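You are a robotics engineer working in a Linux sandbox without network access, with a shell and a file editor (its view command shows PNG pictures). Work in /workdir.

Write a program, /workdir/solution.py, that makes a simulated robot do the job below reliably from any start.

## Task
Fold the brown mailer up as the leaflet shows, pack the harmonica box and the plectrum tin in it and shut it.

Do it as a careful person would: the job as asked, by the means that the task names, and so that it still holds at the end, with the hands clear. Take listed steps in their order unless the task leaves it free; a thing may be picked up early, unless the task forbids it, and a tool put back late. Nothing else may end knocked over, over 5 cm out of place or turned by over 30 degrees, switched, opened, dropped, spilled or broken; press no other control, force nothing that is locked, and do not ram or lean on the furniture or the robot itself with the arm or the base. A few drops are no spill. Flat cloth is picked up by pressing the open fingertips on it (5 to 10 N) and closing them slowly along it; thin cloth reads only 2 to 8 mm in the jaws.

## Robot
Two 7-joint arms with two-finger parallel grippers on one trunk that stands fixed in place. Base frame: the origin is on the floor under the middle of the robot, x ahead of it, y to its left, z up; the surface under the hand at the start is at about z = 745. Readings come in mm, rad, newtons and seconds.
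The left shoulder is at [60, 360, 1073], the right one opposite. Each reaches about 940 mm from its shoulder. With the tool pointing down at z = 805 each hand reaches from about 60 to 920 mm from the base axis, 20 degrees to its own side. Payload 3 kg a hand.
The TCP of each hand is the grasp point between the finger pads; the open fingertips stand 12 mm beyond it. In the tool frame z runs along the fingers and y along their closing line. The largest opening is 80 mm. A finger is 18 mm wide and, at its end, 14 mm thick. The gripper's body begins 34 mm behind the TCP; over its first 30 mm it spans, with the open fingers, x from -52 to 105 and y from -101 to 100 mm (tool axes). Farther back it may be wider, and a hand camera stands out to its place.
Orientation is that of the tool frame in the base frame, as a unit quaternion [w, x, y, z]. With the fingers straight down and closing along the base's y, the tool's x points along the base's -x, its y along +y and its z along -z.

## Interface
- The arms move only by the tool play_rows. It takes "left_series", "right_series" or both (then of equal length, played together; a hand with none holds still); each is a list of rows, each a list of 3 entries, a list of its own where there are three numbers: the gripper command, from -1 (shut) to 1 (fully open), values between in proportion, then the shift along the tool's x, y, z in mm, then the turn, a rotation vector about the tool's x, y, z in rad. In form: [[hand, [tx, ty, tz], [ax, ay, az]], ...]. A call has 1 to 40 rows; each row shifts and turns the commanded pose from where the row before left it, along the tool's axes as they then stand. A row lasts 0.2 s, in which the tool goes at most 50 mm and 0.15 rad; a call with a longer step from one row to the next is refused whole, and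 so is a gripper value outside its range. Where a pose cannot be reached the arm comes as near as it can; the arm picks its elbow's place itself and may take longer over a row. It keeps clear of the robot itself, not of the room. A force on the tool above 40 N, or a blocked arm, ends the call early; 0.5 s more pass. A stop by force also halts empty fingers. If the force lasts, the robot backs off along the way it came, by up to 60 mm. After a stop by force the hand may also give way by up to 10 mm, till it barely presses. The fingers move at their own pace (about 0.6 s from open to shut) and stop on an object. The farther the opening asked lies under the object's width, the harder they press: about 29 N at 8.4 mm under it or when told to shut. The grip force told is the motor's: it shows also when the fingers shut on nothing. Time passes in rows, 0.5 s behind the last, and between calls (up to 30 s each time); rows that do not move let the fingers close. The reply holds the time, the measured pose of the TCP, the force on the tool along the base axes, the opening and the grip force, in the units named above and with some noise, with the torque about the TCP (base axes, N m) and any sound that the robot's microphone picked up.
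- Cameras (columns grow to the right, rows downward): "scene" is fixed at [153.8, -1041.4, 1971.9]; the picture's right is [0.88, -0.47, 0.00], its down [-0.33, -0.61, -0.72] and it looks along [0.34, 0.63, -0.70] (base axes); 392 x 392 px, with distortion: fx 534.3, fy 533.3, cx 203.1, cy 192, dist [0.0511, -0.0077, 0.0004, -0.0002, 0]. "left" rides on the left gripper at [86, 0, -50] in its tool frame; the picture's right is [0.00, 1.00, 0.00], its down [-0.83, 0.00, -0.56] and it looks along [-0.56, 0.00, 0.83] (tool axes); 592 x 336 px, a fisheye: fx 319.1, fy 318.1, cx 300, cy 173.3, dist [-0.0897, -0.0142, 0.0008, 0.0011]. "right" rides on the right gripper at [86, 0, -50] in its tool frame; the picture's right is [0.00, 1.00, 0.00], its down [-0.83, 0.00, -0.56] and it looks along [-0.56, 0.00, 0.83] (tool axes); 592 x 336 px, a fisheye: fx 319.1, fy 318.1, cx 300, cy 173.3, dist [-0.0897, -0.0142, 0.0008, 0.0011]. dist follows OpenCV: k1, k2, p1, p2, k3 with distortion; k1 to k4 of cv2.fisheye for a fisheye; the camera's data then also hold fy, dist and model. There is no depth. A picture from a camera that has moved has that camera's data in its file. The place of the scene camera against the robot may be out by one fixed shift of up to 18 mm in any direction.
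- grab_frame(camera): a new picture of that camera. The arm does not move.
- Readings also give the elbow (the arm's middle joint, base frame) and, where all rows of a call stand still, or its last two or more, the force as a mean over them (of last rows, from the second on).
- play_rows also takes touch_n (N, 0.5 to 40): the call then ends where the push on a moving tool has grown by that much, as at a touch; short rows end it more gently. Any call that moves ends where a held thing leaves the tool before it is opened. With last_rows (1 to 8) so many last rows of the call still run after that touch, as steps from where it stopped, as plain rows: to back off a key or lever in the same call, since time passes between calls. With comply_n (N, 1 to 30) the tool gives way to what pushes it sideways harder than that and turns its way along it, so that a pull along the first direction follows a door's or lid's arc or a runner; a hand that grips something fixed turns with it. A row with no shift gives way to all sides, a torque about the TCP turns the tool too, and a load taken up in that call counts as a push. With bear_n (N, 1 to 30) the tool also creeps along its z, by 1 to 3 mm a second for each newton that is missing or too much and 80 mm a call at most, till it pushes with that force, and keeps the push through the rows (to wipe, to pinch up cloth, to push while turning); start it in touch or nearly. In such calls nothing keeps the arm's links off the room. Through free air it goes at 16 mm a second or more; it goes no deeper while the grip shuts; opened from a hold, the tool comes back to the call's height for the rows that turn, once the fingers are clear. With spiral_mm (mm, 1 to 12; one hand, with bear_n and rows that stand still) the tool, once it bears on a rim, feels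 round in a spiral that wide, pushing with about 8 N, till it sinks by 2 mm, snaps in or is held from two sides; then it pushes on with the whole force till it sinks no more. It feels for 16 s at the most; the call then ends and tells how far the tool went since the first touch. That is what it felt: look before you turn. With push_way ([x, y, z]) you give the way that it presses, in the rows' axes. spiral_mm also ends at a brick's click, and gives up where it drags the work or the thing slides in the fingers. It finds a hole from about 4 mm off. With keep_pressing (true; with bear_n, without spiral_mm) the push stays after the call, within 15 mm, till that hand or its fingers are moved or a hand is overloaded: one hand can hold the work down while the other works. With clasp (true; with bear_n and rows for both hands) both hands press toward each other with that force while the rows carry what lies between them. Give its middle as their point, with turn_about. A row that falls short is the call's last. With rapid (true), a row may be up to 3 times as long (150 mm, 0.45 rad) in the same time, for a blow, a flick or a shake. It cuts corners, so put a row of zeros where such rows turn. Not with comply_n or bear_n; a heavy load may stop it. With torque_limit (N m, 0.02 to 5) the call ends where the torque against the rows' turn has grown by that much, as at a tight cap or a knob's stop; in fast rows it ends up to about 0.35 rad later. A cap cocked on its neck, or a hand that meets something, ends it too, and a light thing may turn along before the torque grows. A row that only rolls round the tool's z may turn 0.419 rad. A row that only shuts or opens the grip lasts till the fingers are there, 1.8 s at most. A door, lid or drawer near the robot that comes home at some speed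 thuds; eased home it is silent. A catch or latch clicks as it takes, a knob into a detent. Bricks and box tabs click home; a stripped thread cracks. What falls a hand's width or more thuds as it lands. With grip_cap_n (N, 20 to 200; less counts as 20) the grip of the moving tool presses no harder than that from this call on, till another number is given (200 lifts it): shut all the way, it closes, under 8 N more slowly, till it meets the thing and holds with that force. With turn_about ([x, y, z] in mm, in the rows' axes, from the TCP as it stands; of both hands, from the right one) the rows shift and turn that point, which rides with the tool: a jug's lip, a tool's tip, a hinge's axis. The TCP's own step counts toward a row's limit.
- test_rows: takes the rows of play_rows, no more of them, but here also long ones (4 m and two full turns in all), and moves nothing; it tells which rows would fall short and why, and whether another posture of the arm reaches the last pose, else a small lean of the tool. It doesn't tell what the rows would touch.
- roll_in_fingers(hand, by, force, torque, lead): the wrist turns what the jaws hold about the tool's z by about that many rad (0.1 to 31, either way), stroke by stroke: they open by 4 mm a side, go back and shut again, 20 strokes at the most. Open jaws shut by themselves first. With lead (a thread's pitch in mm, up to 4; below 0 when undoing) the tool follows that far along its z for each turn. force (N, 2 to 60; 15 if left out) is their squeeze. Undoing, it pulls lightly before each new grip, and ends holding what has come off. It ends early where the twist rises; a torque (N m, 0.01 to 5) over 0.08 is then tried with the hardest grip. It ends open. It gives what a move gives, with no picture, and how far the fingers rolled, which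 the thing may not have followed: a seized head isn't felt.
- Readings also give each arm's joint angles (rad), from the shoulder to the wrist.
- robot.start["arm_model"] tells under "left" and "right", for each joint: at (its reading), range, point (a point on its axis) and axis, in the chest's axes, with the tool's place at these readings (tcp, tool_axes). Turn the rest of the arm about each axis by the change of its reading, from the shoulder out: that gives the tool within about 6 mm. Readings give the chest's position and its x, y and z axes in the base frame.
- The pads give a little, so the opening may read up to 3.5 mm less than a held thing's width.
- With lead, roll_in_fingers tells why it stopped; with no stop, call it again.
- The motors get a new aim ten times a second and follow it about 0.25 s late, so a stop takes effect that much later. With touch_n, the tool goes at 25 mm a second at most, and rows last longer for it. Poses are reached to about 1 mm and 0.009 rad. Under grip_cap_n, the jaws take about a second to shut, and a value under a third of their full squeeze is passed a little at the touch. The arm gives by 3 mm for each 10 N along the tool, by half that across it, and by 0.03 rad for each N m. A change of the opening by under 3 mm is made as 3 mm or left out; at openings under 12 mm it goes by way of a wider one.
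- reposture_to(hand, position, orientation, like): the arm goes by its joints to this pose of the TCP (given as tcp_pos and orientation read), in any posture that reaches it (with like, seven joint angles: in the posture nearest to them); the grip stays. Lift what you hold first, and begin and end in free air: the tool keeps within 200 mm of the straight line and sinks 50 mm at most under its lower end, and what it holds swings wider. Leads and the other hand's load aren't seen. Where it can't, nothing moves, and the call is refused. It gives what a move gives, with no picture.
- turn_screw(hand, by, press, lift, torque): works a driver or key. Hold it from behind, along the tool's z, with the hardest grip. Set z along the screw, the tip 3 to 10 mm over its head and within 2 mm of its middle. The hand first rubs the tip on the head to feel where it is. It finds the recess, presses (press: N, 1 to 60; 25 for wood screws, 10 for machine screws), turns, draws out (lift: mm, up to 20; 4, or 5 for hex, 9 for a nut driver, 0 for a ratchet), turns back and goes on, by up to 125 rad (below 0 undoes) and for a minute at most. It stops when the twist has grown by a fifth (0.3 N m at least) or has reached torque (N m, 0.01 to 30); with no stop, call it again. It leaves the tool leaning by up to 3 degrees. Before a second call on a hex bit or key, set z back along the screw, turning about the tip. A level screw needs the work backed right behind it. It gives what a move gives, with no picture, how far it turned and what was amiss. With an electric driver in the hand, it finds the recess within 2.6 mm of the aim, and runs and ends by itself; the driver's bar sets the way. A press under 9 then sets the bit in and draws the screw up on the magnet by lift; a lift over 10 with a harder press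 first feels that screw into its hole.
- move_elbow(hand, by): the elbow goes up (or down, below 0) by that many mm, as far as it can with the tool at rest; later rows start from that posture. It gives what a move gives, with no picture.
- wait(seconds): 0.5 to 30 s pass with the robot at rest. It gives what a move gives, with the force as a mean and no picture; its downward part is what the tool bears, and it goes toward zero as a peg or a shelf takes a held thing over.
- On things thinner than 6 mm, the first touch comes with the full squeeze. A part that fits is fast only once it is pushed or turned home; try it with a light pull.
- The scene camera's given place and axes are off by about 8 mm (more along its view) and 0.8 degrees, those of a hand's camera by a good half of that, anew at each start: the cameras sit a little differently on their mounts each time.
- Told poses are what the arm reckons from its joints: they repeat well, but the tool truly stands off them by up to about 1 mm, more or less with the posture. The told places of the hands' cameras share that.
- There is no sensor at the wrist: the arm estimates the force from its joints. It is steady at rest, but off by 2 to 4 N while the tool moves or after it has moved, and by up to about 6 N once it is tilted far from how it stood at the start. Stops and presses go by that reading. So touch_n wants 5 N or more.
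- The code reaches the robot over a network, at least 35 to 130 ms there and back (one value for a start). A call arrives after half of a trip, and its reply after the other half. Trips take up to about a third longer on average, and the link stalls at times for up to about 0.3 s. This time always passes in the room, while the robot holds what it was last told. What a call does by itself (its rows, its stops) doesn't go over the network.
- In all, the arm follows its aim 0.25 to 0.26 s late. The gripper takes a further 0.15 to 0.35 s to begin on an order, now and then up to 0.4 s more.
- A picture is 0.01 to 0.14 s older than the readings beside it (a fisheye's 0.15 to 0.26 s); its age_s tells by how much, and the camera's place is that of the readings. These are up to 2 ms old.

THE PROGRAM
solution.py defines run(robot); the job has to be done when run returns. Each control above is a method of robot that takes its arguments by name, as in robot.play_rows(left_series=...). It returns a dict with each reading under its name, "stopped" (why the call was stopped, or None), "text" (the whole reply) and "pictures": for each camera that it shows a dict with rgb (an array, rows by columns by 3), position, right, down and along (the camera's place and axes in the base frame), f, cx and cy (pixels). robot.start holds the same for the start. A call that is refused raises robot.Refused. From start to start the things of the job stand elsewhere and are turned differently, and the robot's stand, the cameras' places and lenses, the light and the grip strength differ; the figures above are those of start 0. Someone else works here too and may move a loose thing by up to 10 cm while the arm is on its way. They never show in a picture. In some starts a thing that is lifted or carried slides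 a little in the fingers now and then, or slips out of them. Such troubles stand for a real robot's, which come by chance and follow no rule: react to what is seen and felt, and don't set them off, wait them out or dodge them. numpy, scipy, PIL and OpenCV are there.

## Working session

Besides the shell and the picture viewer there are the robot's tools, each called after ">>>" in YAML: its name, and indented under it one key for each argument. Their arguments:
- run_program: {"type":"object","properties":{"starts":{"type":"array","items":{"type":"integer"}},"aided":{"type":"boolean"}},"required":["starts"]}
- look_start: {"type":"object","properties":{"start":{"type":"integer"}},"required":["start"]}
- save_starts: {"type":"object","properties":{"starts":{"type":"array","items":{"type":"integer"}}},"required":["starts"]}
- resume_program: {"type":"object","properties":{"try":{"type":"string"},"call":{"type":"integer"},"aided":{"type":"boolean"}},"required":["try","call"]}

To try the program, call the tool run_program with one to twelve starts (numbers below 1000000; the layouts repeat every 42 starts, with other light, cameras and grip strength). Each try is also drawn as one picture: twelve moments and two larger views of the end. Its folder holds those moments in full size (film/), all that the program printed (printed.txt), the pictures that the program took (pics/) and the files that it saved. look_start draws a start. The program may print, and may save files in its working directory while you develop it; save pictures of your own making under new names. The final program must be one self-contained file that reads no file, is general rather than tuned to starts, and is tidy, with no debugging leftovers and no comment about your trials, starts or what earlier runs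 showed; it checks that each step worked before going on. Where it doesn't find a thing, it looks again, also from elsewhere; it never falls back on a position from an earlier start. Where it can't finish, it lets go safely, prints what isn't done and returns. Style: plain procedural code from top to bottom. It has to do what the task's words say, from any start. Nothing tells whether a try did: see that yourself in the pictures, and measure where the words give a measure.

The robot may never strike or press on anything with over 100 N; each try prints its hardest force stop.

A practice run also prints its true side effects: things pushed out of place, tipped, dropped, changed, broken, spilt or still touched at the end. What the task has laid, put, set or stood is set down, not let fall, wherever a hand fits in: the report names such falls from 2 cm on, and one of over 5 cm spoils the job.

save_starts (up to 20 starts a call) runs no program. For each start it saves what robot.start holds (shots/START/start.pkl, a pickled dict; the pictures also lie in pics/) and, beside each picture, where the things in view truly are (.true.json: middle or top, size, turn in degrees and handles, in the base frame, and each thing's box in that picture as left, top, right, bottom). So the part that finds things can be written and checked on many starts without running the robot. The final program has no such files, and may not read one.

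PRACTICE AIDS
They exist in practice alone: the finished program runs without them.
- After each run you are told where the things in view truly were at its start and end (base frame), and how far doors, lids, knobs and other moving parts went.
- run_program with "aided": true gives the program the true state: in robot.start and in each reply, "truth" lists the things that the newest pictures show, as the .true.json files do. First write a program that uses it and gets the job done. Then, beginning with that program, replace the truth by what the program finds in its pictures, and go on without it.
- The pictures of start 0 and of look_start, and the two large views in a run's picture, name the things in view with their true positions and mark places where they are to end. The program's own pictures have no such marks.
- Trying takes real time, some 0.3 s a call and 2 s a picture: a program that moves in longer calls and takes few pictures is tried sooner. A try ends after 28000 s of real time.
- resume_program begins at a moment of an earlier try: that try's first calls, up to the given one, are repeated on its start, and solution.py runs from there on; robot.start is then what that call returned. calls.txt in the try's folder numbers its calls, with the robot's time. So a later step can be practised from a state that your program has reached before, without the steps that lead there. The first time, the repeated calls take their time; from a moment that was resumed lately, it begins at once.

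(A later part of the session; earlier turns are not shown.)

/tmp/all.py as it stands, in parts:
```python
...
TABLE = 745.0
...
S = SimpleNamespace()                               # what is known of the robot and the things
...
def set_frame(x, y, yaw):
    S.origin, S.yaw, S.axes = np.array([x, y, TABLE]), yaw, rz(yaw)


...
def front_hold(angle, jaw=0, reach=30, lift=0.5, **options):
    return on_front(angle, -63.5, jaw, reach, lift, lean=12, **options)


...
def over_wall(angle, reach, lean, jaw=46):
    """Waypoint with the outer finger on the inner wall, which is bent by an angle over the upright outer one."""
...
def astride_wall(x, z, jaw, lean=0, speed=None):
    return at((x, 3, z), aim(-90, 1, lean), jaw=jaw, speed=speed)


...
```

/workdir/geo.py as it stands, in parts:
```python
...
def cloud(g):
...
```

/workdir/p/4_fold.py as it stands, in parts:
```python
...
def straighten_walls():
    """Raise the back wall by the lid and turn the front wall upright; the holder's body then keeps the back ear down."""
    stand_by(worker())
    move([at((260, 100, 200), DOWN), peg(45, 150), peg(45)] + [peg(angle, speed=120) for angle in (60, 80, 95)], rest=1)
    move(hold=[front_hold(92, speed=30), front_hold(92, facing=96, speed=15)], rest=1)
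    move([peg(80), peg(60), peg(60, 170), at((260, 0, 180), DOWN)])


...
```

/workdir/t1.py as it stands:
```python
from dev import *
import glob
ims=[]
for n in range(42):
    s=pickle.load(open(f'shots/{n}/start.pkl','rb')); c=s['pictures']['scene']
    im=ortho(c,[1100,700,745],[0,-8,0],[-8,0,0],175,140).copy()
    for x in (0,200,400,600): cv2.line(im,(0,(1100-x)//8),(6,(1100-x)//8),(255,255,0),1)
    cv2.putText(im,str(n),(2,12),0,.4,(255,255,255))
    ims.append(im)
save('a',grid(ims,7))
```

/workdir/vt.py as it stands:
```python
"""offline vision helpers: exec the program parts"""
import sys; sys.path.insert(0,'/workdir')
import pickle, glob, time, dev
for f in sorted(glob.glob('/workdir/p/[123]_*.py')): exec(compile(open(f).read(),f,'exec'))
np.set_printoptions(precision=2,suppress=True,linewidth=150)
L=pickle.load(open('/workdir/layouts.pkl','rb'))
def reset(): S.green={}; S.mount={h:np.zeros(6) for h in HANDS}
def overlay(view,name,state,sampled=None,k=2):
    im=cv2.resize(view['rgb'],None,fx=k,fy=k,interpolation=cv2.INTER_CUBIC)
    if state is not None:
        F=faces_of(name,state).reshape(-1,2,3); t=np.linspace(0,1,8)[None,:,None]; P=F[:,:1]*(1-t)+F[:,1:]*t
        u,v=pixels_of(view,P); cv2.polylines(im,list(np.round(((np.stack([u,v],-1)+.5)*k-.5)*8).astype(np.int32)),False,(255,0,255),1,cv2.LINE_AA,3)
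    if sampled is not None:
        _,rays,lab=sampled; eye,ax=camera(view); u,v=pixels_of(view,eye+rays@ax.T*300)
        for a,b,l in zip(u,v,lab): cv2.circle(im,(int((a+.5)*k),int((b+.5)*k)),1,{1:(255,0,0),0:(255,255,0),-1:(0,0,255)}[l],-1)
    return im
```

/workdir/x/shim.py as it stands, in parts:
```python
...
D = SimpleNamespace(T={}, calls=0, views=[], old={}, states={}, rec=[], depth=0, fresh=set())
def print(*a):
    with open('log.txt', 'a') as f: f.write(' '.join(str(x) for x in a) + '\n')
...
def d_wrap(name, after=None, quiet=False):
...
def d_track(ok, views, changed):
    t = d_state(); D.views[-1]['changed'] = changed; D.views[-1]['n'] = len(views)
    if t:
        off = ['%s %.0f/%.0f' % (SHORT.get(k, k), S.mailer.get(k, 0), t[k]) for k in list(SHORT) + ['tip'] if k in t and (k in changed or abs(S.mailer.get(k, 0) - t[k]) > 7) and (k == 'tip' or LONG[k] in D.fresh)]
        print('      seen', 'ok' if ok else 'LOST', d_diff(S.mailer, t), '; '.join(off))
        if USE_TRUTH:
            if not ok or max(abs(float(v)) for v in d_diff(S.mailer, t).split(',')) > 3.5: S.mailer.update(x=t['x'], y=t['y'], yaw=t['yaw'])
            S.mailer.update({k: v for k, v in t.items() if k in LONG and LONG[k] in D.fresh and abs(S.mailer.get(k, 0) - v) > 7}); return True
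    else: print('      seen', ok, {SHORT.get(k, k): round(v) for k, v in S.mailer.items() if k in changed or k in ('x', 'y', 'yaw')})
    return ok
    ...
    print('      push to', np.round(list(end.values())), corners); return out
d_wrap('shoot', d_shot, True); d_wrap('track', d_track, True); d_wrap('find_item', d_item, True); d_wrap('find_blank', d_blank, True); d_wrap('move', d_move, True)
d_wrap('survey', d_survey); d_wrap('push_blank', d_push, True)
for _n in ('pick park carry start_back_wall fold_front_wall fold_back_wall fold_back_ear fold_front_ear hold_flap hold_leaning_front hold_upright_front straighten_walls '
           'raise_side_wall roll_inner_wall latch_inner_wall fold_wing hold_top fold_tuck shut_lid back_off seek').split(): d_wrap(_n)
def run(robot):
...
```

```bash
cd /workdir && cat > hp.py <<'E'
"""helpers: exec all program parts for offline geometry"""
import sys; sys.path.insert(0,'/workdir')
import glob, geo, dev
from scipy.spatial import cKDTree
for f in sorted(glob.glob('/workdir/p/[0-9]_*.py')): exec(compile(open(f).read(),f,'exec'))
np.set_printoptions(precision=1,suppress=True,linewidth=170)
S.side=1; set_frame(0,0,0)
def HH(w,g=None): return (w['tcp']-[0,0,TABLE],w['axes'],max(3,w['jaw']) if g is None else g)
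def gaps(a,b,lim=12):
    out=[]
    A={n:C@a[1].T+a[0] for n,C in geo.cloud(a[2]).items()}; B={n:cKDTree(C@b[1].T+b[0]) for n,C in geo.cloud(b[2]).items()}
    for n,C in A.items():
        for m,t in B.items():
            d=t.query(C,distance_upper_bound=lim)[0].min()
            if d<lim: out.append((round(d,1),n,m))
    return sorted(out)[:4]
E
cat > /tmp/a.py <<'E'
from hp import *
for fac in (92,96):
    h=HH(front_hold(92,facing=fac))
    for tag,w in (('over120',over_wall(120,40,10)),('over135',over_wall(135,46,4,42)),('a34',astride_wall(74,30,34)),('a18',astride_wall(82,27,18)),('l8',astride_wall(84,27,28,8)),('l15',astride_wall(86,26,32,15)),('p',astride_wall(90,25,9,15)),('press',astride_wall(84.8,20,9))):
        print(fac,tag,gaps(HH(w),h))
E
cp /tmp/a.py t1.py; python3 t1.py
```

```text
92 over120 [(np.float64(10.5), 'body2', 'box'), (np.float64(11.2), 'body', 'box')]
92 over135 [(np.float64(7.1), 'body2', 'box'), (np.float64(8.0), 'body', 'box')]
92 a34 [(np.float64(8.2), 'body2', 'box'), (np.float64(9.5), 'body', 'box')]
92 a18 [(np.float64(10.0), 'body2', 'box'), (np.float64(10.4), 'body', 'box')]
92 l8 [(np.float64(7.9), 'body2', 'box')]
92 l15 [(np.float64(8.3), 'body2', 'box'), (np.float64(9.4), 'body2', 'body2'), (np.float64(10.6), 'body2', 'body')]
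92 p [(np.float64(8.5), 'body2', 'box')]
92 press [(np.float64(10.9), 'body2', 'box'), (np.float64(11.4), 'body', 'box')]
96 over120 [(np.float64(8.5), 'body', 'box'), (np.float64(10.2), 'body2', 'box')]
96 over135 [(np.float64(2.2), 'body2', 'box'), (np.float64(3.2), 'body', 'box')]
96 a34 [(np.float64(2.8), 'body2', 'box'), (np.float64(5.3), 'body', 'box')]
96 a18 [(np.float64(6.6), 'body2', 'box'), (np.float64(7.2), 'body', 'box')]
96 l8 [(np.float64(1.7), 'body2', 'box'), (np.float64(9.8), 'body', 'box')]
96 l15 [(np.float64(3.4), 'body2', 'box'), (np.float64(9.9), 'body2', 'body2'), (np.float64(11.0), 'body2', 'body')]
96 p [(np.float64(3.2), 'body2', 'box')]
96 press [(np.float64(7.9), 'body2', 'box'), (np.float64(8.5), 'body', 'box')]
```

```bash
cd /workdir && sed -i 's/front_hold(92, facing=96, speed=15)/front_hold(92, facing=95, speed=15)/' p/4_fold.py && python3 - <<'E'
s=open('x/shim.py').read()
s=s.replace("d_wrap('shoot', d_shot, True);","def d_fit(out, *a):\n    D.missed = out[1]; return out\nd_wrap('fit', d_fit, True); d_wrap('shoot', d_shot, True);")
s=s.replace("print('      seen', 'ok' if ok else 'LOST', ","print('      seen', 'ok' if ok else 'LOST', '%.2f' % D.missed, ")
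s=s.replace("else: print('      seen', ok, ","else: print('      seen', ok, '%.2f' % D.missed, ")
s=s.replace("shut_lid back_off seek'","shut_lid back_off seek free_card'")
open('x/shim.py','w').write(s)
E
./mk truth
```

```text
(no output)
```

>>> run_program:
  starts: [137,165,152,128,148,324,140,133]
  aided: true

```text
start 137: the program ran to its end; ended at 361 s after 144 calls; force stops 0; side effects: band mailer front is still touched; band mailer right side is still touched; band mailer right inner is still touched; picture: runs/048_start137/film.png
truly, at the start (base frame, mm): brown mailer middle [596.0, 87.0, 746.0], turned 131.0 degrees; harmonica box middle [713.0, 281.0, 756.0], turned -70.0 degrees; brown mailer inside top [593.0, 85.0, 748.0], turned 131.0 degrees; plectrum tin middle [701.0, -198.0, 754.0], turned 138.0 degrees; brown mailer right inner wall middle [472.0, 230.0, 746.0], turned to 0.0 degrees (shut 90.0, open 0.0); brown mailer right wall top middle [494.0, 204.0, 746.0], turned to 0.0 degrees (shut 90.0, open 0.0); reel table middle [515.0, -370.0, 752.0], turned -90.0 degrees; empty reel middle [640.0, -402.0, 750.0], turned -90.0 degrees; brown mailer left lid wing middle [531.0, -103.0, 746.0], turned to 0.0 degrees (shut 90.0, open 0.0); brown mailer right outer wall middle [517.0, 178.0, 746.0], turned to -0.0 degrees (shut 90.0, open 0.0); brown mailer left back ear middle [604.0, -52.0, 746.0], turned to 0.0 degrees (shut 90.0, open 0.0); reel nut middle [440.0, -355.0, 752.0], turned -90.0 degrees; brown mailer right front ear middle [589.0, 227.0, 746.0], turned to -0.0 degrees (shut 90.0, open 0.0); brown mailer right back ear middle [459.0, 113.0, 746.0], turned to 0.0 degrees (shut 90.0, open 0.0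); brown mailer left inner wall middle [721.0, -55.0, 746.0], turned to 0.0 degrees (shut 90.0, open 0.0); guide roller middle [525.0, -450.0, 754.0], turned -90.0 degrees
truly, at the end (base frame, mm): brown mailer middle [484.0, 52.0, 746.0], turned -89.0 degrees; harmonica box middle [713.0, 281.0, 756.0], turned -70.0 degrees; brown mailer inside top [488.0, 52.0, 748.0], turned -89.0 degrees; plectrum tin middle [652.0, -265.0, 754.0], turned -90.0 degrees; brown mailer right inner wall middle [485.0, -13.0, 793.0], turned to 109.6 degrees (shut 90.0, open 0.0); brown mailer right wall top middle [485.0, -36.0, 813.0], turned to 27.2 degrees (shut 90.0, open 0.0); brown mailer right outer wall middle [485.0, -37.0, 778.0], turned to 89.3 degrees (shut 90.0, open 0.0); brown mailer left front ear middle [452.0, 140.0, 776.0], turned to 80.1 degrees (shut 90.0, open 0.0); brown mailer right front ear middle [454.0, -34.0, 776.0], turned to 89.5 degrees (shut 90.0, open 0.0); brown mailer right back ear middle [530.0, -33.0, 784.0], turned to 89.1 degrees (shut 90.0, open 0.0); brown mailer front wall middle [428.0, 51.0, 778.0], turned to 91.6 degrees (shut 90.0, open 0.0); brown mailer left outer wall middle [482.0, 172.0, 747.0], turned to 0.5 degrees (shut 90.0, open 0.0); brown mailer back wall middle [553.0, 53.0, 776.0], turned to 67.2 degrees (shut 90.0, open 0.0); brown mailer left back ear middle [528.0, 140.0, 784.0], turned to 83.4 degrees (shut 90.0, open 0.0); brown mailer left wall top middle [482.0, 206.0, 747.0], turned to -0.1 degrees (shut 90.0, open 0.0); brown mailer right lid wing middle [579.0, -47.0, 858.0], turned to 7.6 degrees (shut 90.0, open 0.0)
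truly, parts that move: brown mailer right inner wall turns from 90 (shut) to 0 (open) degrees: 0 at the start, -1 to 109.6 on the way, 109.6 at the end; brown mailer right wall top turns from 90 (shut) to 0 (open) degrees: 0 at the start, -1.3 to 37.1 on the way, 27.2 at the end; brown mailer left lid wing turns from 90 (shut) to 0 (open) degrees: 0 at the start, 0 to 0 on the way, 0 at the end; brown mailer right outer wall turns from 90 (shut) to 0 (open) degrees: -0 at the start, -3.7 to 90.6 on the way, 89.3 at the end; brown mailer left back ear turns from 90 (shut) to 0 (open) degrees: 0 at the start, -3.9 to 172 on the way, 83.4 at the end; brown mailer right front ear turns from 90 (shut) to 0 (open) degrees: -0 at the start, -0 to 151.4 on the way, 89.5 at the end; brown mailer right back ear turns from 90 (shut) to 0 (open) degrees: 0 at the start, -1.1 to 171.9 on the way, 89.1 at the end; brown mailer left inner wall turns from 90 (shut) to 0 (open) degrees: 0 at the start, 0 to 0.1 on the way, 0.1 at the end

start 165: the program ran to its end; ended at 498 s after 260 calls; force stops 1, the hardest at 40 N; side effects: none; picture: runs/048_start165/film.png
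truly, at the start (base frame, mm): brown mailer middle [442.0, -113.0, 746.0], turned -89.0 degrees; harmonica box middle [640.0, 246.0, 756.0], turned 41.0 degrees; brown mailer inside top [446.0, -113.0, 748.0], turned -89.0 degrees; plectrum tin middle [765.0, -233.0, 754.0], turned 1.0 degrees; leaflet middle [837.0, 28.0, 878.0], turned -86.0 degrees; empty reel middle [590.0, -502.0, 750.0], turned -90.0 degrees; brown mailer right back ear middle [530.0, -221.0, 746.0], turned to 0.0 degrees (shut 90.0, open 0.0); brown mailer right inner wall middle [445.0, -302.0, 746.0], turned to 0.0 degrees (shut 90.0, open 0.0); brown mailer right lid wing middle [618.0, -210.0, 746.0], turned to 0.0 degrees (shut 90.0, open 0.0); reel table middle [465.0, -470.0, 752.0], turned -90.0 degrees; brown mailer left lid wing middle [614.0, -9.0, 746.0], turned to 0.0 degrees (shut 90.0, open 0.0); brown mailer right wall top middle [445.0, -268.0, 746.0], turned to 0.0 degrees (shut 90.0, open 0.0); brown mailer right outer wall middle [444.0, -233.0, 746.0], turned to -0.0 degrees (shut 90.0, open 0.0); brown mailer left back ear middle [526.0, -1.0, 746.0], turned to 0.0 degrees (shut 90.0, open 0.0); reel nut middle [390.0, -455.0, 752.0], turned -90.0 degrees; guide roller middle [475.0, -550.0, 754.0], turned -90.0 degrees
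truly, at the end (base frame, mm): brown mailer middle [516.0, -70.0, 746.0], turned -89.0 degrees; harmonica box middle [640.0, 246.0, 756.0], turned 41.0 degrees; brown mailer inside top [520.0, -70.0, 748.0], turned -89.0 degrees; plectrum tin middle [767.0, -271.0, 754.0], turned 90.0 degrees; brown mailer left inner wall middle [512.0, 119.0, 747.0], turned to 0.0 degrees (shut 90.0, open 0.0); brown mailer right front ear middle [436.0, -182.0, 762.0], turned to 0.0 degrees (shut 90.0, open 0.0); brown mailer right inner wall middle [520.0, -259.0, 747.0], turned to 0.0 degrees (shut 90.0, open 0.0); brown mailer left front ear middle [431.0, 38.0, 762.0], turned to 0.0 degrees (shut 90.0, open 0.0); brown mailer left wall top middle [513.0, 85.0, 747.0], turned to 0.0 degrees (shut 90.0, open 0.0); brown mailer right wall top middle [519.0, -225.0, 747.0], turned to 0.0 degrees (shut 90.0, open 0.0); brown mailer left outer wall middle [513.0, 50.0, 747.0], turned to 0.5 degrees (shut 90.0, open 0.0); brown mailer right outer wall middle [518.0, -190.0, 747.0], turned to 0.1 degrees (shut 90.0, open 0.0); brown mailer left back ear middle [598.0, 41.0, 758.0], turned to -0.1 degrees (shut 90.0, open 0.0); brown mailer right back ear middle [602.0, -178.0, 758.0], turned to 0.0 degrees (shut 90.0, open 0.0); brown mailer left lid wing middle [676.0, 33.0, 799.0], turned to 0.0 degrees (shut 90.0, open 0.0); brown mailer right lid wing middle [680.0, -167.0, 799.0], turned to 0.0 degrees (shut 90.0, open 0.0)
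truly, parts that move: brown mailer right back ear turns from 90 (shut) to 0 (open) degrees: 0 at the start, 0 to 0 on the way, 0 at the end; brown mailer right inner wall turns from 90 (shut) to 0 (open) degrees: 0 at the start, 0 to 0 on the way, 0 at the end; brown mailer right lid wing turns from 90 (shut) to 0 (open) degrees: 0 at the start, 0 to 0 on the way, 0 at the end; brown mailer left lid wing turns from 90 (shut) to 0 (open) degrees: 0 at the start, 0 to 0 on the way, 0 at the end; brown mailer right wall top turns from 90 (shut) to 0 (open) degrees: 0 at the start, 0 to 0 on the way, 0 at the end; brown mailer right outer wall turns from 90 (shut) to 0 (open) degrees: -0 at the start, -0 to 0.7 on the way, 0.1 at the end; brown mailer left back ear turns from 90 (shut) to 0 (open) degrees: 0 at the start, -0.1 to 0 on the way, -0.1 at the end; brown mailer right front ear turns from 90 (shut) to 0 (open) degrees: -0 at the start, -0 to -0 on the way, 0 at the end

start 152: the program ran to its end; ended at 306 s after 129 calls; force stops 1, the hardest at 49 N; side effects: band mailer front is still touched; band mailer right inner is still touched; picture: runs/048_start152/film.png
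truly, at the start (base frame, mm): brown mailer middle [427.0, 162.0, 746.0], turned -103.0 degrees; harmonica box middle [588.0, 331.0, 756.0], turned 180.0 degrees; brown mailer inside top [431.0, 161.0, 748.0], turned -103.0 degrees; plectrum tin middle [655.0, -123.0, 754.0], turned -106.0 degrees; leaflet middle [866.0, 110.0, 878.0], turned -90.0 degrees; brown mailer right lid wing middle [573.0, 24.0, 746.0], turned to 0.0 degrees (shut 90.0, open 0.0); brown mailer tuck flap middle [677.0, 102.0, 746.0], turned to -0.0 degrees (shut 90.0, open 0.0); brown mailer left inner wall middle [471.0, 346.0, 746.0], turned to 0.0 degrees (shut 90.0, open 0.0); brown mailer left wall top middle [463.0, 313.0, 746.0], turned to 0.0 degrees (shut 90.0, open 0.0); brown mailer left outer wall middle [455.0, 279.0, 746.0], turned to -0.0 degrees (shut 90.0, open 0.0); brown mailer lid middle [596.0, 121.0, 746.0], turned to -0.0 degrees (shut 90.0, open 0.0); brown mailer left front ear middle [368.0, 289.0, 746.0], turned to -0.0 degrees (shut 90.0, open 0.0); brown mailer left back ear middle [537.0, 249.0, 746.0], turned to 0.0 degrees (shut 90.0, open 0.0); brown mailer right back ear middle [485.0, 35.0, 746.0], turned to 0.0 degrees (shut 90.0, open 0.0); brown mailer back wall middle [512.0, 141.0, 746.0], turned to -0.0 degrees (shut 90.0, open 0.0); brown mailer front wall middle [341.0, 182.0, 746.0], turned to 0.0 degrees (shut 90.0, open 0.0)
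truly, at the end (base frame, mm): brown mailer middle [477.0, 42.0, 753.0], turned -88.0 degrees; harmonica box middle [632.0, 332.0, 756.0], turned 90.0 degrees; brown mailer inside top [481.0, 42.0, 754.0], turned -88.0 degrees; plectrum tin middle [640.0, -255.0, 754.0], turned -90.0 degrees; brown mailer right inner wall middle [482.0, -74.0, 855.0], turned to 5.2 degrees (shut 90.0, open 0.0); brown mailer left front ear middle [443.0, 132.0, 776.0], turned to 78.8 degrees (shut 90.0, open 0.0); brown mailer right wall top middle [482.0, -70.0, 821.0], turned to 10.4 degrees (shut 90.0, open 0.0); brown mailer front wall middle [422.0, 42.0, 784.0], turned to 91.9 degrees (shut 90.0, open 0.0); brown mailer left outer wall middle [473.0, 162.0, 747.0], turned to 4.0 degrees (shut 90.0, open 0.0); brown mailer right outer wall middle [481.0, -58.0, 789.0], turned to 64.2 degrees (shut 90.0, open 0.0); brown mailer left back ear middle [517.0, 132.0, 783.0], turned to 87.6 degrees (shut 90.0, open 0.0); brown mailer right front ear middle [450.0, -42.0, 788.0], turned to 88.6 degrees (shut 90.0, open 0.0); brown mailer right back ear middle [523.0, -39.0, 795.0], turned to 88.8 degrees (shut 90.0, open 0.0); brown mailer right lid wing middle [573.0, -47.0, 872.0], turned to 6.6 degrees (shut 90.0, open 0.0); brown mailer left wall top middle [472.0, 197.0, 747.0], turned to -0.1 degrees (shut 90.0, open 0.0); brown mailer back wall middle [544.0, 46.0, 783.0], turned to 71.6 degrees (shut 90.0, open 0.0)
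truly, parts that move: brown mailer right lid wing turns from 90 (shut) to 0 (open) degrees: 0 at the start, 0 to 6.6 on the way, 6.6 at the end; brown mailer tuck flap turns from 90 (shut) to 0 (open) degrees: -0 at the start, -0.2 to 2.9 on the way, 1.4 at the end; brown mailer left inner wall turns from 90 (shut) to 0 (open) degrees: 0 at the start, 0 to 0.1 on the way, 0.1 at the end; brown mailer left wall top turns from 90 (shut) to 0 (open) degrees: 0 at the start, -0.1 to 0 on the way, -0.1 at the end; brown mailer left outer wall turns from 90 (shut) to 0 (open) degrees: -0 at the start, -0.1 to 14.7 on the way, 4 at the end; brown mailer lid turns from 90 (shut) to 0 (open) degrees: -0 at the start, -2.8 to 22 on the way, 7.4 at the end; brown mailer left front ear turns from 90 (shut) to 0 (open) degrees: -0 at the start, -0 to 154.7 on the way, 78.8 at the end; brown mailer left back ear turns from 90 (shut) to 0 (open) degrees: 0 at the start, -3.9 to 172 on the way, 87.6 at the end

start 128: the program ran to its end; ended at 301 s after 128 calls; force stops 1, the hardest at 45 N; side effects: band mailer front is still touched; band mailer right inner is still touched; picture: runs/048_start128/film.png
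truly, at the start (base frame, mm): brown mailer middle [567.0, -18.0, 746.0], turned -81.0 degrees; harmonica box middle [798.0, 248.0, 756.0], turned 63.0 degrees; brown mailer inside top [571.0, -17.0, 748.0], turned -81.0 degrees; plectrum tin middle [887.0, -199.0, 754.0], turned 26.0 degrees; brown mailer right inner wall middle [596.0, -205.0, 746.0], turned to 0.0 degrees (shut 90.0, open 0.0); reel nut middle [540.0, -405.0, 752.0], turned -90.0 degrees; reel table middle [615.0, -420.0, 752.0], turned -90.0 degrees; brown mailer right wall top middle [591.0, -171.0, 746.0], turned to 0.0 degrees (shut 90.0, open 0.0); brown mailer right outer wall middle [585.0, -136.0, 746.0], turned to -0.0 degrees (shut 90.0, open 0.0); playback head middle [490.0, -485.0, 765.0], turned -90.0 degrees; brown mailer right front ear middle [498.0, -140.0, 746.0], turned to -0.0 degrees (shut 90.0, open 0.0); guide roller middle [625.0, -500.0, 754.0], turned -90.0 degrees; roller cap middle [560.0, -500.0, 751.0], turned -90.0 degrees; brown mailer right back ear middle [669.0, -113.0, 746.0], turned to 0.0 degrees (shut 90.0, open 0.0); empty reel middle [740.0, -452.0, 750.0], turned -90.0 degrees; erase head middle [490.0, -525.0, 765.0], turned -90.0 degrees
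truly, at the end (base frame, mm): brown mailer middle [531.0, 16.0, 754.0], turned -89.0 degrees; harmonica box middle [680.0, 242.0, 756.0], turned -90.0 degrees; brown mailer inside top [535.0, 16.0, 755.0], turned -89.0 degrees; plectrum tin middle [682.0, -286.0, 754.0], turned 88.0 degrees; brown mailer right inner wall middle [534.0, -97.0, 858.0], turned to 6.2 degrees (shut 90.0, open 0.0); brown mailer left front ear middle [497.0, 107.0, 776.0], turned to 78.0 degrees (shut 90.0, open 0.0); brown mailer right wall top middle [534.0, -94.0, 824.0], turned to 8.6 degrees (shut 90.0, open 0.0); brown mailer front wall middle [475.0, 17.0, 785.0], turned to 91.7 degrees (shut 90.0, open 0.0); brown mailer left outer wall middle [528.0, 135.0, 747.0], turned to 4.7 degrees (shut 90.0, open 0.0); brown mailer right outer wall middle [533.0, -83.0, 791.0], turned to 65.9 degrees (shut 90.0, open 0.0); brown mailer left back ear middle [570.0, 104.0, 783.0], turned to 89.9 degrees (shut 90.0, open 0.0); brown mailer right front ear middle [502.0, -68.0, 790.0], turned to 88.6 degrees (shut 90.0, open 0.0); brown mailer right back ear middle [574.0, -66.0, 797.0], turned to 88.5 degrees (shut 90.0, open 0.0); brown mailer right lid wing middle [618.0, -73.0, 876.0], turned to 0.3 degrees (shut 90.0, open 0.0); brown mailer left wall top middle [527.0, 170.0, 747.0], turned to -0.1 degrees (shut 90.0, open 0.0); brown mailer back wall middle [596.0, 20.0, 784.0], turned to 73.8 degrees (shut 90.0, open 0.0)
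truly, parts that move: brown mailer right inner wall turns from 90 (shut) to 0 (open) degrees: 0 at the start, -0.7 to 11.5 on the way, 6.2 at the end; brown mailer right wall top turns from 90 (shut) to 0 (open) degrees: 0 at the start, -0.9 to 12.4 on the way, 8.6 at the end; brown mailer right outer wall turns from 90 (shut) to 0 (open) degrees: -0 at the start, -2.8 to 65.9 on the way, 65.9 at the end; brown mailer right front ear turns from 90 (shut) to 0 (open) degrees: -0 at the start, -0 to 153.3 on the way, 88.6 at the end; brown mailer right back ear turns from 90 (shut) to 0 (open) degrees: 0 at the start, -1.1 to 171.9 on the way, 88.5 at the end; brown mailer left front ear turns from 90 (shut) to 0 (open) degrees: -0 at the start, -0 to 153 on the way, 78 at the end; brown mailer left inner wall turns from 90 (shut) to 0 (open) degrees: 0 at the start, 0 to 0.1 on the way, 0.1 at the end; brown mailer left wall top turns from 90 (shut) to 0 (open) degrees: 0 at the start, -0.1 to 0 on the way, -0.1 at the end

start 148: the program ran to its end; ended at 282 s after 112 calls; force stops 1, the hardest at 45 N; side effects: band mailer front is still touched; band mailer right inner is still touched; band mailer left back ear is still touched; picture: runs/048_start148/film.png
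truly, at the start (base frame, mm): brown mailer middle [632.0, -165.0, 746.0], turned -104.0 degrees; harmonica box middle [794.0, 163.0, 756.0], turned 38.0 degrees; brown mailer inside top [636.0, -166.0, 748.0], turned -104.0 degrees; plectrum tin middle [845.0, -377.0, 754.0], turned -116.0 degrees; brown mailer left front ear middle [574.0, -38.0, 746.0], turned to -0.0 degrees (shut 90.0, open 0.0); brown mailer left inner wall middle [677.0, 19.0, 746.0], turned to 0.0 degrees (shut 90.0, open 0.0); brown mailer left wall top middle [669.0, -15.0, 746.0], turned to 0.0 degrees (shut 90.0, open 0.0); brown mailer left outer wall middle [661.0, -48.0, 746.0], turned to -0.0 degrees (shut 90.0, open 0.0); brown mailer front wall middle [547.0, -144.0, 746.0], turned to 0.0 degrees (shut 90.0, open 0.0); brown mailer right front ear middle [522.0, -251.0, 746.0], turned to -0.0 degrees (shut 90.0, open 0.0); brown mailer right inner wall middle [587.0, -349.0, 746.0], turned to 0.0 degrees (shut 90.0, open 0.0); brown mailer right wall top middle [595.0, -315.0, 746.0], turned to 0.0 degrees (shut 90.0, open 0.0); brown mailer left back ear middle [743.0, -79.0, 746.0], turned to 0.0 degrees (shut 90.0, open 0.0); brown mailer right outer wall middle [604.0, -282.0, 746.0], turned to -0.0 degrees (shut 90.0, open 0.0); reel nut middle [590.0, -505.0, 752.0], turned -90.0 degrees; brown mailer right back ear middle [690.0, -292.0, 746.0], turned to 0.0 degrees (shut 90.0, open 0.0)
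truly, at the end (base frame, mm): brown mailer middle [579.0, -19.0, 753.0], turned -88.0 degrees; harmonica box middle [732.0, 188.0, 756.0], turned -90.0 degrees; brown mailer inside top [583.0, -18.0, 755.0], turned -88.0 degrees; plectrum tin middle [845.0, -377.0, 754.0], turned -116.0 degrees; brown mailer right inner wall middle [582.0, -131.0, 858.0], turned to 5.5 degrees (shut 90.0, open 0.0); brown mailer left front ear middle [545.0, 72.0, 776.0], turned to 79.0 degrees (shut 90.0, open 0.0); brown mailer right wall top middle [582.0, -127.0, 824.0], turned to 6.8 degrees (shut 90.0, open 0.0); brown mailer front wall middle [523.0, -18.0, 785.0], turned to 91.8 degrees (shut 90.0, open 0.0); brown mailer left outer wall middle [575.0, 101.0, 747.0], turned to 4.5 degrees (shut 90.0, open 0.0); brown mailer right lid wing middle [641.0, -107.0, 879.0], turned to 1.4 degrees (shut 90.0, open 0.0); brown mailer right outer wall middle [582.0, -116.0, 790.0], turned to 67.4 degrees (shut 90.0, open 0.0); brown mailer left back ear middle [610.0, 69.0, 779.0], turned to 92.2 degrees (shut 90.0, open 0.0); brown mailer right front ear middle [551.0, -103.0, 789.0], turned to 88.7 degrees (shut 90.0, open 0.0); brown mailer right back ear middle [615.0, -100.0, 792.0], turned to 88.3 degrees (shut 90.0, open 0.0); brown mailer left wall top middle [574.0, 136.0, 747.0], turned to -0.0 degrees (shut 90.0, open 0.0); brown mailer back wall middle [637.0, -14.0, 785.0], turned to 85.6 degrees (shut 90.0, open 0.0)
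truly, parts that move: brown mailer left front ear turns from 90 (shut) to 0 (open) degrees: -0 at the start, -0 to 154.9 on the way, 79 at the end; brown mailer left inner wall turns from 90 (shut) to 0 (open) degrees: 0 at the start, 0 to 0.1 on the way, 0 at the end; brown mailer left wall top turns from 90 (shut) to 0 (open) degrees: 0 at the start, -0.1 to 0 on the way, -0 at the end; brown mailer left outer wall turns from 90 (shut) to 0 (open) degrees: -0 at the start, -0.1 to 14.7 on the way, 4.5 at the end; brown mailer front wall turns from 90 (shut) to 0 (open) degrees: 0 at the start, -6.5 to 122.2 on the way, 91.8 at the end; brown mailer right front ear turns from 90 (shut) to 0 (open) degrees: -0 at the start, -0 to 154.3 on the way, 88.7 at the end; brown mailer right inner wall turns from 90 (shut) to 0 (open) degrees: 0 at the start, -0.6 to 9.5 on the way, 5.5 at the end; brown mailer right wall top turns from 90 (shut) to 0 (open) degrees: 0 at the start, -0.9 to 10.3 on the way, 6.8 at the end

start 324: the program ran to its end; ended at 381 s after 168 calls; force stops 1, the hardest at 40 N; side effects: band mailer front is still touched; picture: runs/048_start324/film.png
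truly, at the start (base frame, mm): brown mailer middle [469.0, 6.0, 746.0], turned -92.0 degrees; harmonica box middle [598.0, 214.0, 756.0], turned -112.0 degrees; brown mailer inside top [473.0, 6.0, 748.0], turned -92.0 degrees; plectrum tin middle [643.0, -279.0, 754.0], turned -165.0 degrees; brown mailer left inner wall middle [475.0, 195.0, 746.0], turned to 0.0 degrees (shut 90.0, open 0.0); brown mailer left wall top middle [474.0, 161.0, 746.0], turned to 0.0 degrees (shut 90.0, open 0.0); brown mailer left outer wall middle [473.0, 126.0, 746.0], turned to -0.0 degrees (shut 90.0, open 0.0); brown mailer left back ear middle [559.0, 113.0, 746.0], turned to 0.0 degrees (shut 90.0, open 0.0); brown mailer left front ear middle [386.0, 119.0, 746.0], turned to -0.0 degrees (shut 90.0, open 0.0); brown mailer right back ear middle [552.0, -107.0, 746.0], turned to 0.0 degrees (shut 90.0, open 0.0); brown mailer right inner wall middle [462.0, -183.0, 746.0], turned to 0.0 degrees (shut 90.0, open 0.0); brown mailer right lid wing middle [640.0, -100.0, 746.0], turned to 0.0 degrees (shut 90.0, open 0.0); brown mailer right wall top middle [463.0, -149.0, 746.0], turned to -0.0 degrees (shut 90.0, open 0.0); brown mailer right outer wall middle [465.0, -114.0, 746.0], turned to -0.0 degrees (shut 90.0, open 0.0); brown mailer left lid wing middle [647.0, 100.0, 746.0], turned to 0.0 degrees (shut 90.0, open 0.0); brown mailer back wall middle [557.0, 3.0, 746.0], turned to -0.0 degrees (shut 90.0, open 0.0)
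truly, at the end (base frame, mm): brown mailer middle [462.0, 62.0, 748.0], turned -89.0 degrees; harmonica box middle [632.0, 275.0, 756.0], turned 90.0 degrees; brown mailer inside top [466.0, 62.0, 749.0], turned -89.0 degrees; plectrum tin middle [639.0, -276.0, 754.0], turned -90.0 degrees; brown mailer left front ear middle [430.0, 152.0, 778.0], turned to 78.9 degrees (shut 90.0, open 0.0); brown mailer front wall middle [407.0, 62.0, 780.0], turned to 91.3 degrees (shut 90.0, open 0.0); brown mailer left outer wall middle [461.0, 182.0, 748.0], turned to 0.6 degrees (shut 90.0, open 0.0); brown mailer left back ear middle [506.0, 151.0, 784.0], turned to 82.0 degrees (shut 90.0, open 0.0); brown mailer left wall top middle [460.0, 217.0, 748.0], turned to -0.1 degrees (shut 90.0, open 0.0); brown mailer back wall middle [530.0, 63.0, 776.0], turned to 68.9 degrees (shut 90.0, open 0.0); brown mailer left inner wall middle [460.0, 251.0, 749.0], turned to 0.1 degrees (shut 90.0, open 0.0); brown mailer right inner wall middle [465.0, -123.0, 769.0], turned to -0.7 degrees (shut 90.0, open 0.0); brown mailer right front ear middle [431.0, -32.0, 778.0], turned to 68.4 degrees (shut 90.0, open 0.0); brown mailer right lid wing middle [561.0, -37.0, 857.0], turned to -0.8 degrees (shut 90.0, open 0.0); brown mailer right wall top middle [464.0, -92.0, 754.0], turned to 22.9 degrees (shut 90.0, open 0.0); brown mailer left lid wing middle [558.0, 164.0, 857.0], turned to 0.0 degrees (shut 90.0, open 0.0)
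truly, parts that move: brown mailer left inner wall turns from 90 (shut) to 0 (open) degrees: 0 at the start, 0 to 0.1 on the way, 0.1 at the end; brown mailer left wall top turns from 90 (shut) to 0 (open) degrees: 0 at the start, -0.1 to 0 on the way, -0.1 at the end; brown mailer left outer wall turns from 90 (shut) to 0 (open) degrees: -0 at the start, -0.2 to 14.7 on the way, 0.6 at the end; brown mailer left back ear turns from 90 (shut) to 0 (open) degrees: 0 at the start, -3.9 to 172 on the way, 82 at the end; brown mailer left front ear turns from 90 (shut) to 0 (open) degrees: -0 at the start, -0 to 154.1 on the way, 78.9 at the end; brown mailer right back ear turns from 90 (shut) to 0 (open) degrees: 0 at the start, -1.2 to 172 on the way, 89.2 at the end; brown mailer right inner wall turns from 90 (shut) to 0 (open) degrees: 0 at the start, -0.9 to 11.4 on the way, -0.7 at the end; brown mailer right lid wing turns from 90 (shut) to 0 (open) degrees: 0 at the start, -0.8 to 0 on the way, -0.8 at the end

start 140: the program ran to its end; ended at 416 s after 186 calls; force stops 2, the hardest at 40 N; side effects: band mailer front is still touched; band mailer left back ear is still touched; picture: runs/048_start140/film.png
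truly, at the start (base frame, mm): brown mailer middle [531.0, 37.0, 746.0], turned 16.0 degrees; harmonica box middle [697.0, 264.0, 756.0], turned -143.0 degrees; brown mailer inside top [529.0, 41.0, 748.0], turned 16.0 degrees; plectrum tin middle [675.0, -249.0, 754.0], turned 20.0 degrees; brown mailer right lid wing middle [578.0, 233.0, 746.0], turned to 0.0 degrees (shut 90.0, open 0.0); brown mailer tuck flap middle [458.0, 284.0, 746.0], turned to -0.0 degrees (shut 90.0, open 0.0); brown mailer lid middle [481.0, 204.0, 746.0], turned to -0.0 degrees (shut 90.0, open 0.0); brown mailer left front ear middle [449.0, -77.0, 746.0], turned to -0.0 degrees (shut 90.0, open 0.0); brown mailer right back ear middle [612.0, 151.0, 746.0], turned to 0.0 degrees (shut 90.0, open 0.0); brown mailer front wall middle [555.0, -47.0, 746.0], turned to 0.0 degrees (shut 90.0, open 0.0); brown mailer back wall middle [506.0, 121.0, 746.0], turned to -0.0 degrees (shut 90.0, open 0.0); reel nut middle [440.0, -405.0, 752.0], turned -90.0 degrees; reel table middle [515.0, -420.0, 752.0], turned -90.0 degrees; brown mailer left lid wing middle [385.0, 176.0, 746.0], turned to 0.0 degrees (shut 90.0, open 0.0); brown mailer left outer wall middle [415.0, 3.0, 746.0], turned to -0.0 degrees (shut 90.0, open 0.0); brown mailer right front ear middle [660.0, -15.0, 746.0], turned to -0.0 degrees (shut 90.0, open 0.0)
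truly, at the end (base frame, mm): brown mailer middle [479.0, 0.0, 748.0], turned -91.0 degrees; harmonica box middle [700.0, 300.0, 756.0], turned 90.0 degrees; brown mailer inside top [483.0, 0.0, 749.0], turned -91.0 degrees; plectrum tin middle [647.0, -287.0, 754.0], turned 90.0 degrees; brown mailer left front ear middle [450.0, 90.0, 777.0], turned to 80.1 degrees (shut 90.0, open 0.0); brown mailer front wall middle [424.0, 1.0, 780.0], turned to 91.6 degrees (shut 90.0, open 0.0); brown mailer left outer wall middle [481.0, 120.0, 748.0], turned to 0.8 degrees (shut 90.0, open 0.0); brown mailer left back ear middle [513.0, 87.0, 778.0], turned to 83.9 degrees (shut 90.0, open 0.0); brown mailer left wall top middle [481.0, 155.0, 748.0], turned to -0.1 degrees (shut 90.0, open 0.0); brown mailer back wall middle [536.0, -1.0, 778.0], turned to 88.6 degrees (shut 90.0, open 0.0); brown mailer left inner wall middle [482.0, 189.0, 749.0], turned to 0.1 degrees (shut 90.0, open 0.0); brown mailer right lid wing middle [534.0, -101.0, 865.0], turned to -0.4 degrees (shut 90.0, open 0.0); brown mailer right wall top middle [477.0, -127.0, 801.0], turned to 41.1 degrees (shut 90.0, open 0.0); brown mailer left lid wing middle [537.0, 100.0, 865.0], turned to 0.0 degrees (shut 90.0, open 0.0); brown mailer right front ear middle [447.0, -85.0, 778.0], turned to 87.9 degrees (shut 90.0, open 0.0); brown mailer lid middle [535.0, 0.0, 865.0], turned to 5.0 degrees (shut 90.0, open 0.0)
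truly, parts that move: brown mailer right lid wing turns from 90 (shut) to 0 (open) degrees: 0 at the start, -0.4 to 0 on the way, -0.4 at the end; brown mailer tuck flap turns from 90 (shut) to 0 (open) degrees: -0 at the start, -0.1 to 3 on the way, 1.4 at the end; brown mailer lid turns from 90 (shut) to 0 (open) degrees: -0 at the start, -2.1 to 21.8 on the way, 5 at the end; brown mailer left front ear turns from 90 (shut) to 0 (open) degrees: -0 at the start, -0 to 156.7 on the way, 80.1 at the end; brown mailer right back ear turns from 90 (shut) to 0 (open) degrees: 0 at the start, -1.1 to 171.6 on the way, 89.4 at the end; brown mailer front wall turns from 90 (shut) to 0 (open) degrees: 0 at the start, -6.5 to 123.2 on the way, 91.6 at the end; brown mailer back wall turns from 90 (shut) to 0 (open) degrees: -0 at the start, -3.3 to 137.8 on the way, 88.6 at the end; brown mailer left lid wing turns from 90 (shut) to 0 (open) degrees: 0 at the start, 0 to 0.1 on the way, 0 at the end

start 133: the program ran to its end; ended at 283 s after 112 calls; force stops 1, the hardest at 50 N; side effects: band mailer front is still touched; band mailer right inner is still touched; band mailer left back ear is still touched; picture: runs/048_start133/film.png
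truly, at the start (base frame, mm): brown mailer middle [567.0, 53.0, 746.0], turned -96.0 degrees; harmonica box middle [701.0, 358.0, 756.0], turned -2.0 degrees; brown mailer inside top [571.0, 53.0, 748.0], turned -96.0 degrees; plectrum tin middle [694.0, -192.0, 754.0], turned -58.0 degrees; brown mailer left inner wall middle [586.0, 242.0, 746.0], turned to 0.0 degrees (shut 90.0, open 0.0); brown mailer left wall top middle [582.0, 207.0, 746.0], turned to 0.0 degrees (shut 90.0, open 0.0); brown mailer left outer wall middle [579.0, 173.0, 746.0], turned to -0.0 degrees (shut 90.0, open 0.0); brown mailer left front ear middle [492.0, 171.0, 746.0], turned to -0.0 degrees (shut 90.0, open 0.0); brown mailer left back ear middle [664.0, 154.0, 746.0], turned to 0.0 degrees (shut 90.0, open 0.0); brown mailer front wall middle [480.0, 62.0, 746.0], turned to 0.0 degrees (shut 90.0, open 0.0); brown mailer left lid wing middle [751.0, 136.0, 746.0], turned to 0.0 degrees (shut 90.0, open 0.0); brown mailer right inner wall middle [549.0, -135.0, 746.0], turned to 0.0 degrees (shut 90.0, open 0.0); brown mailer back wall middle [655.0, 45.0, 746.0], turned to -0.0 degrees (shut 90.0, open 0.0); brown mailer right wall top middle [552.0, -101.0, 746.0], turned to 0.0 degrees (shut 90.0, open 0.0); reel table middle [565.0, -370.0, 752.0], turned -90.0 degrees; brown mailer right outer wall middle [556.0, -66.0, 746.0], turned to -0.0 degrees (shut 90.0, open 0.0)
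truly, at the end (base frame, mm): brown mailer middle [489.0, 61.0, 754.0], turned -87.0 degrees; harmonica box middle [701.0, 358.0, 756.0], turned -2.0 degrees; brown mailer inside top [493.0, 62.0, 755.0], turned -87.0 degrees; plectrum tin middle [648.0, -234.0, 754.0], turned 90.0 degrees; brown mailer right inner wall middle [495.0, -55.0, 856.0], turned to 6.8 degrees (shut 90.0, open 0.0); brown mailer left front ear middle [454.0, 152.0, 776.0], turned to 79.2 degrees (shut 90.0, open 0.0); brown mailer right wall top middle [495.0, -53.0, 821.0], turned to 15.2 degrees (shut 90.0, open 0.0); brown mailer front wall middle [434.0, 61.0, 785.0], turned to 91.4 degrees (shut 90.0, open 0.0); brown mailer left outer wall middle [484.0, 181.0, 747.0], turned to 4.5 degrees (shut 90.0, open 0.0); brown mailer right lid wing middle [556.0, -26.0, 879.0], turned to 1.2 degrees (shut 90.0, open 0.0); brown mailer right outer wall middle [494.0, -39.0, 789.0], turned to 61.3 degrees (shut 90.0, open 0.0); brown mailer left back ear middle [520.0, 149.0, 779.0], turned to 93.2 degrees (shut 90.0, open 0.0); brown mailer right front ear middle [463.0, -23.0, 790.0], turned to 88.3 degrees (shut 90.0, open 0.0); brown mailer right back ear middle [528.0, -18.0, 792.0], turned to 92.2 degrees (shut 90.0, open 0.0); brown mailer left wall top middle [482.0, 216.0, 747.0], turned to -0.1 degrees (shut 90.0, open 0.0); brown mailer back wall middle [549.0, 67.0, 785.0], turned to 84.1 degrees (shut 90.0, open 0.0)
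truly, parts that move: brown mailer left inner wall turns from 90 (shut) to 0 (open) degrees: 0 at the start, 0 to 0.1 on the way, 0.1 at the end; brown mailer left wall top turns from 90 (shut) to 0 (open) degrees: 0 at the start, -0.1 to 0 on the way, -0.1 at the end; brown mailer left outer wall turns from 90 (shut) to 0 (open) degrees: -0 at the start, -0.2 to 14.9 on the way, 4.5 at the end; brown mailer left front ear turns from 90 (shut) to 0 (open) degrees: -0 at the start, -0 to 154.7 on the way, 79.2 at the end; brown mailer left back ear turns from 90 (shut) to 0 (open) degrees: 0 at the start, -3.8 to 172 on the way, 93.2 at the end; brown mailer front wall turns from 90 (shut) to 0 (open) degrees: 0 at the start, -8.3 to 123.2 on the way, 91.4 at the end; brown mailer left lid wing turns from 90 (shut) to 0 (open) degrees: 0 at the start, 0 to 0 on the way, 0 at the end; brown mailer right inner wall turns from 90 (shut) to 0 (open) degrees: 0 at the start, -0.9 to 10.1 on the way, 6.8 at the end
```

```bash
cd /workdir; for s in 137 152 128 148 133 324 140; do ./lg 048_start$s | sed -n '1p;/step 3/,$p' | cut -c1-190; done
```

```text
== /workdir/runs/048_start137
#### step 3 fold_side_walls from call 123
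127 318s hold_leaning_front |l w2.7 |r F3,-2,16 e0,2,6 > F=82
132 336s straighten_walls |l F-1,1,9 e0,1,3 w2.7 > F=92 B=90
      seen ok 0.03 0.7,-0.1,0.4 B 92/90
139 352s raise_side_wall |l F-2,-1,7 w3.1 > B=68 lbe=85 rfe=89 rw=8 ro=79 rt=13 ri=6 M-3,1,3 y0 t2
144 361s FAILED the inner wall is jammed |l F7,1,2 w3.1 |r F-18,-1,21 e-9,-2,11 w35.7 > ro=89 rt=27 ri=110
roll_inner_wall:1135 < fold_side_wall:1159 < fold_side_walls:1353 < run:1509


== /workdir/runs/048_start152
#### step 3 fold_side_walls from call 113
117 274s hold_leaning_front |l w2.8 |r F0,-1,16 e0,1,6 > F=82
122 291s straighten_walls |l F0,-1,9 e0,1,3 w2.8 > F=92 B=91
      seen ok 0.03 0.6,0.2,-0.3 B 92/91
   !! call 129 ['stopped in row 11 (right hand): the force on the tool passed its limit at 49 N ']
129 306s FAILED a move was cut short: stopped in row 11 (right hand): the force on the tool passed its limit at 49 N (the readings are from after the stop); the commanded pose is now the mea
move:176 < raise_side_wall:1109 < fold_side_wall:1158 < fold_side_walls:1353 < run:1509


== /workdir/runs/048_start128
#### step 3 fold_side_walls from call 112
116 271s hold_leaning_front |l w2.8 |r F1,-3,16 e0,2,6 > F=82
121 287s straighten_walls |l F-1,-1,8 e0,1,3 w2.8 > F=92 B=91
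      seen ok 0.05 0.2,-0.4,-0.1 B 91/91
   !! call 128 ['stopped in row 11 (right hand): the force on the tool passed its limit at 45 N ']
128 301s FAILED a move was cut short: stopped in row 11 (right hand): the force on the tool passed its limit at 45 N (the readings are from after the stop); the commanded pose is now the mea
move:176 < raise_side_wall:1109 < fold_side_wall:1158 < fold_side_walls:1353 < run:1509


== /workdir/runs/048_start148
#### step 3 fold_side_walls from call 96
100 251s hold_leaning_front |l w2.9 |r F0,-2,14 e0,2,5 > F=81
105 268s straighten_walls |l e0,0,3 w2.9 > F=92 B=90
      seen ok 0.04 0.8,-1.5,0.1 B 90/90
   !! call 112 ['stopped in row 11 (right hand): the force on the tool passed its limit at 45 N ']
112 282s FAILED a move was cut short: stopped in row 11 (right hand): the force on the tool passed its limit at 45 N (the readings are from after the stop); the commanded pose is now the mea
move:176 < raise_side_wall:1109 < fold_side_wall:1158 < fold_side_walls:1353 < run:1509


== /workdir/runs/048_start133
#### step 3 fold_side_walls from call 96
100 250s hold_leaning_front |l w2.8 |r F-2,0,16 e0,2,5 > F=82
105 268s straighten_walls |l F1,-1,9 e1,1,3 w2.8 > F=92 B=90
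      seen ok 0.05 -0.5,-0.2,-0.8 B 91/90
   !! call 112 ['stopped in row 11 (right hand): the force on the tool passed its limit at 50 N ']
112 283s FAILED a move was cut short: stopped in row 11 (right hand): the force on the tool passed its limit at 50 N (the readings are from after the stop); the commanded pose is now the mea
move:176 < raise_side_wall:1109 < fold_side_wall:1158 < fold_side_walls:1353 < run:1509


== /workdir/runs/048_start324
#### step 3 fold_side_walls from call 133
137 315s hold_leaning_front |l w2.9 |r F0,0,15 e0,1,6 > F=82
142 332s straighten_walls |l F0,1,7 w2.9 > F=92 B=91
      seen ok 0.05 0.3,1.4,0.0 B 92/91
149 347s raise_side_wall |l F0,1,7 e0,1,3 w2.9 > lbe=85 ro=6 rt=23
154 355s roll_inner_wall |l F0,1,8 e0,1,3 w2.9 > L=4 rfe=72 ro=2
   !! call 157 ['stopped in row 5 (right hand): the held thing left the tool; the commanded pose is now the measured one']
   !! call 161 ['stopped in row 5 (right hand): the held thing left the tool; the commanded pose is now the measured one']
168 381s FAILED the tabs of the right inner wall do not click home |l e0,1,4 w2.9 > B=69 lbe=82 rfe=68
latch_inner_wall:1154 < fold_side_wall:1160 < fold_side_walls:1353 < run:1509


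== /workdir/runs/048_start140
#### step 3 fold_side_walls from call 151
155 347s hold_leaning_front |l w3.0 |r F-1,-1,15 e0,1,4 > F=81
160 364s straighten_walls |l F0,-1,7 e0,0,3 w3.0 > F=92 B=90
      seen ok 0.06 1.2,-1.6,-0.1 B 92/90
167 379s raise_side_wall |l F1,0,7 e0,1,3 w3.0 > lbe=85 rfe=89 ro=82 rt=13 ri=6
172 388s roll_inner_wall |l F1,-2,7 e0,0,3 w3.0 |r F-5,-1,3 > ro=89 rt=74 ri=96
186 416s FAILED the tabs of the right inner wall do not click home |l e0,0,3 w3.0 > rt=41 ri=100
latch_inner_wall:1154 < fold_side_wall:1160 < fold_side_walls:1353 < run:1509
```

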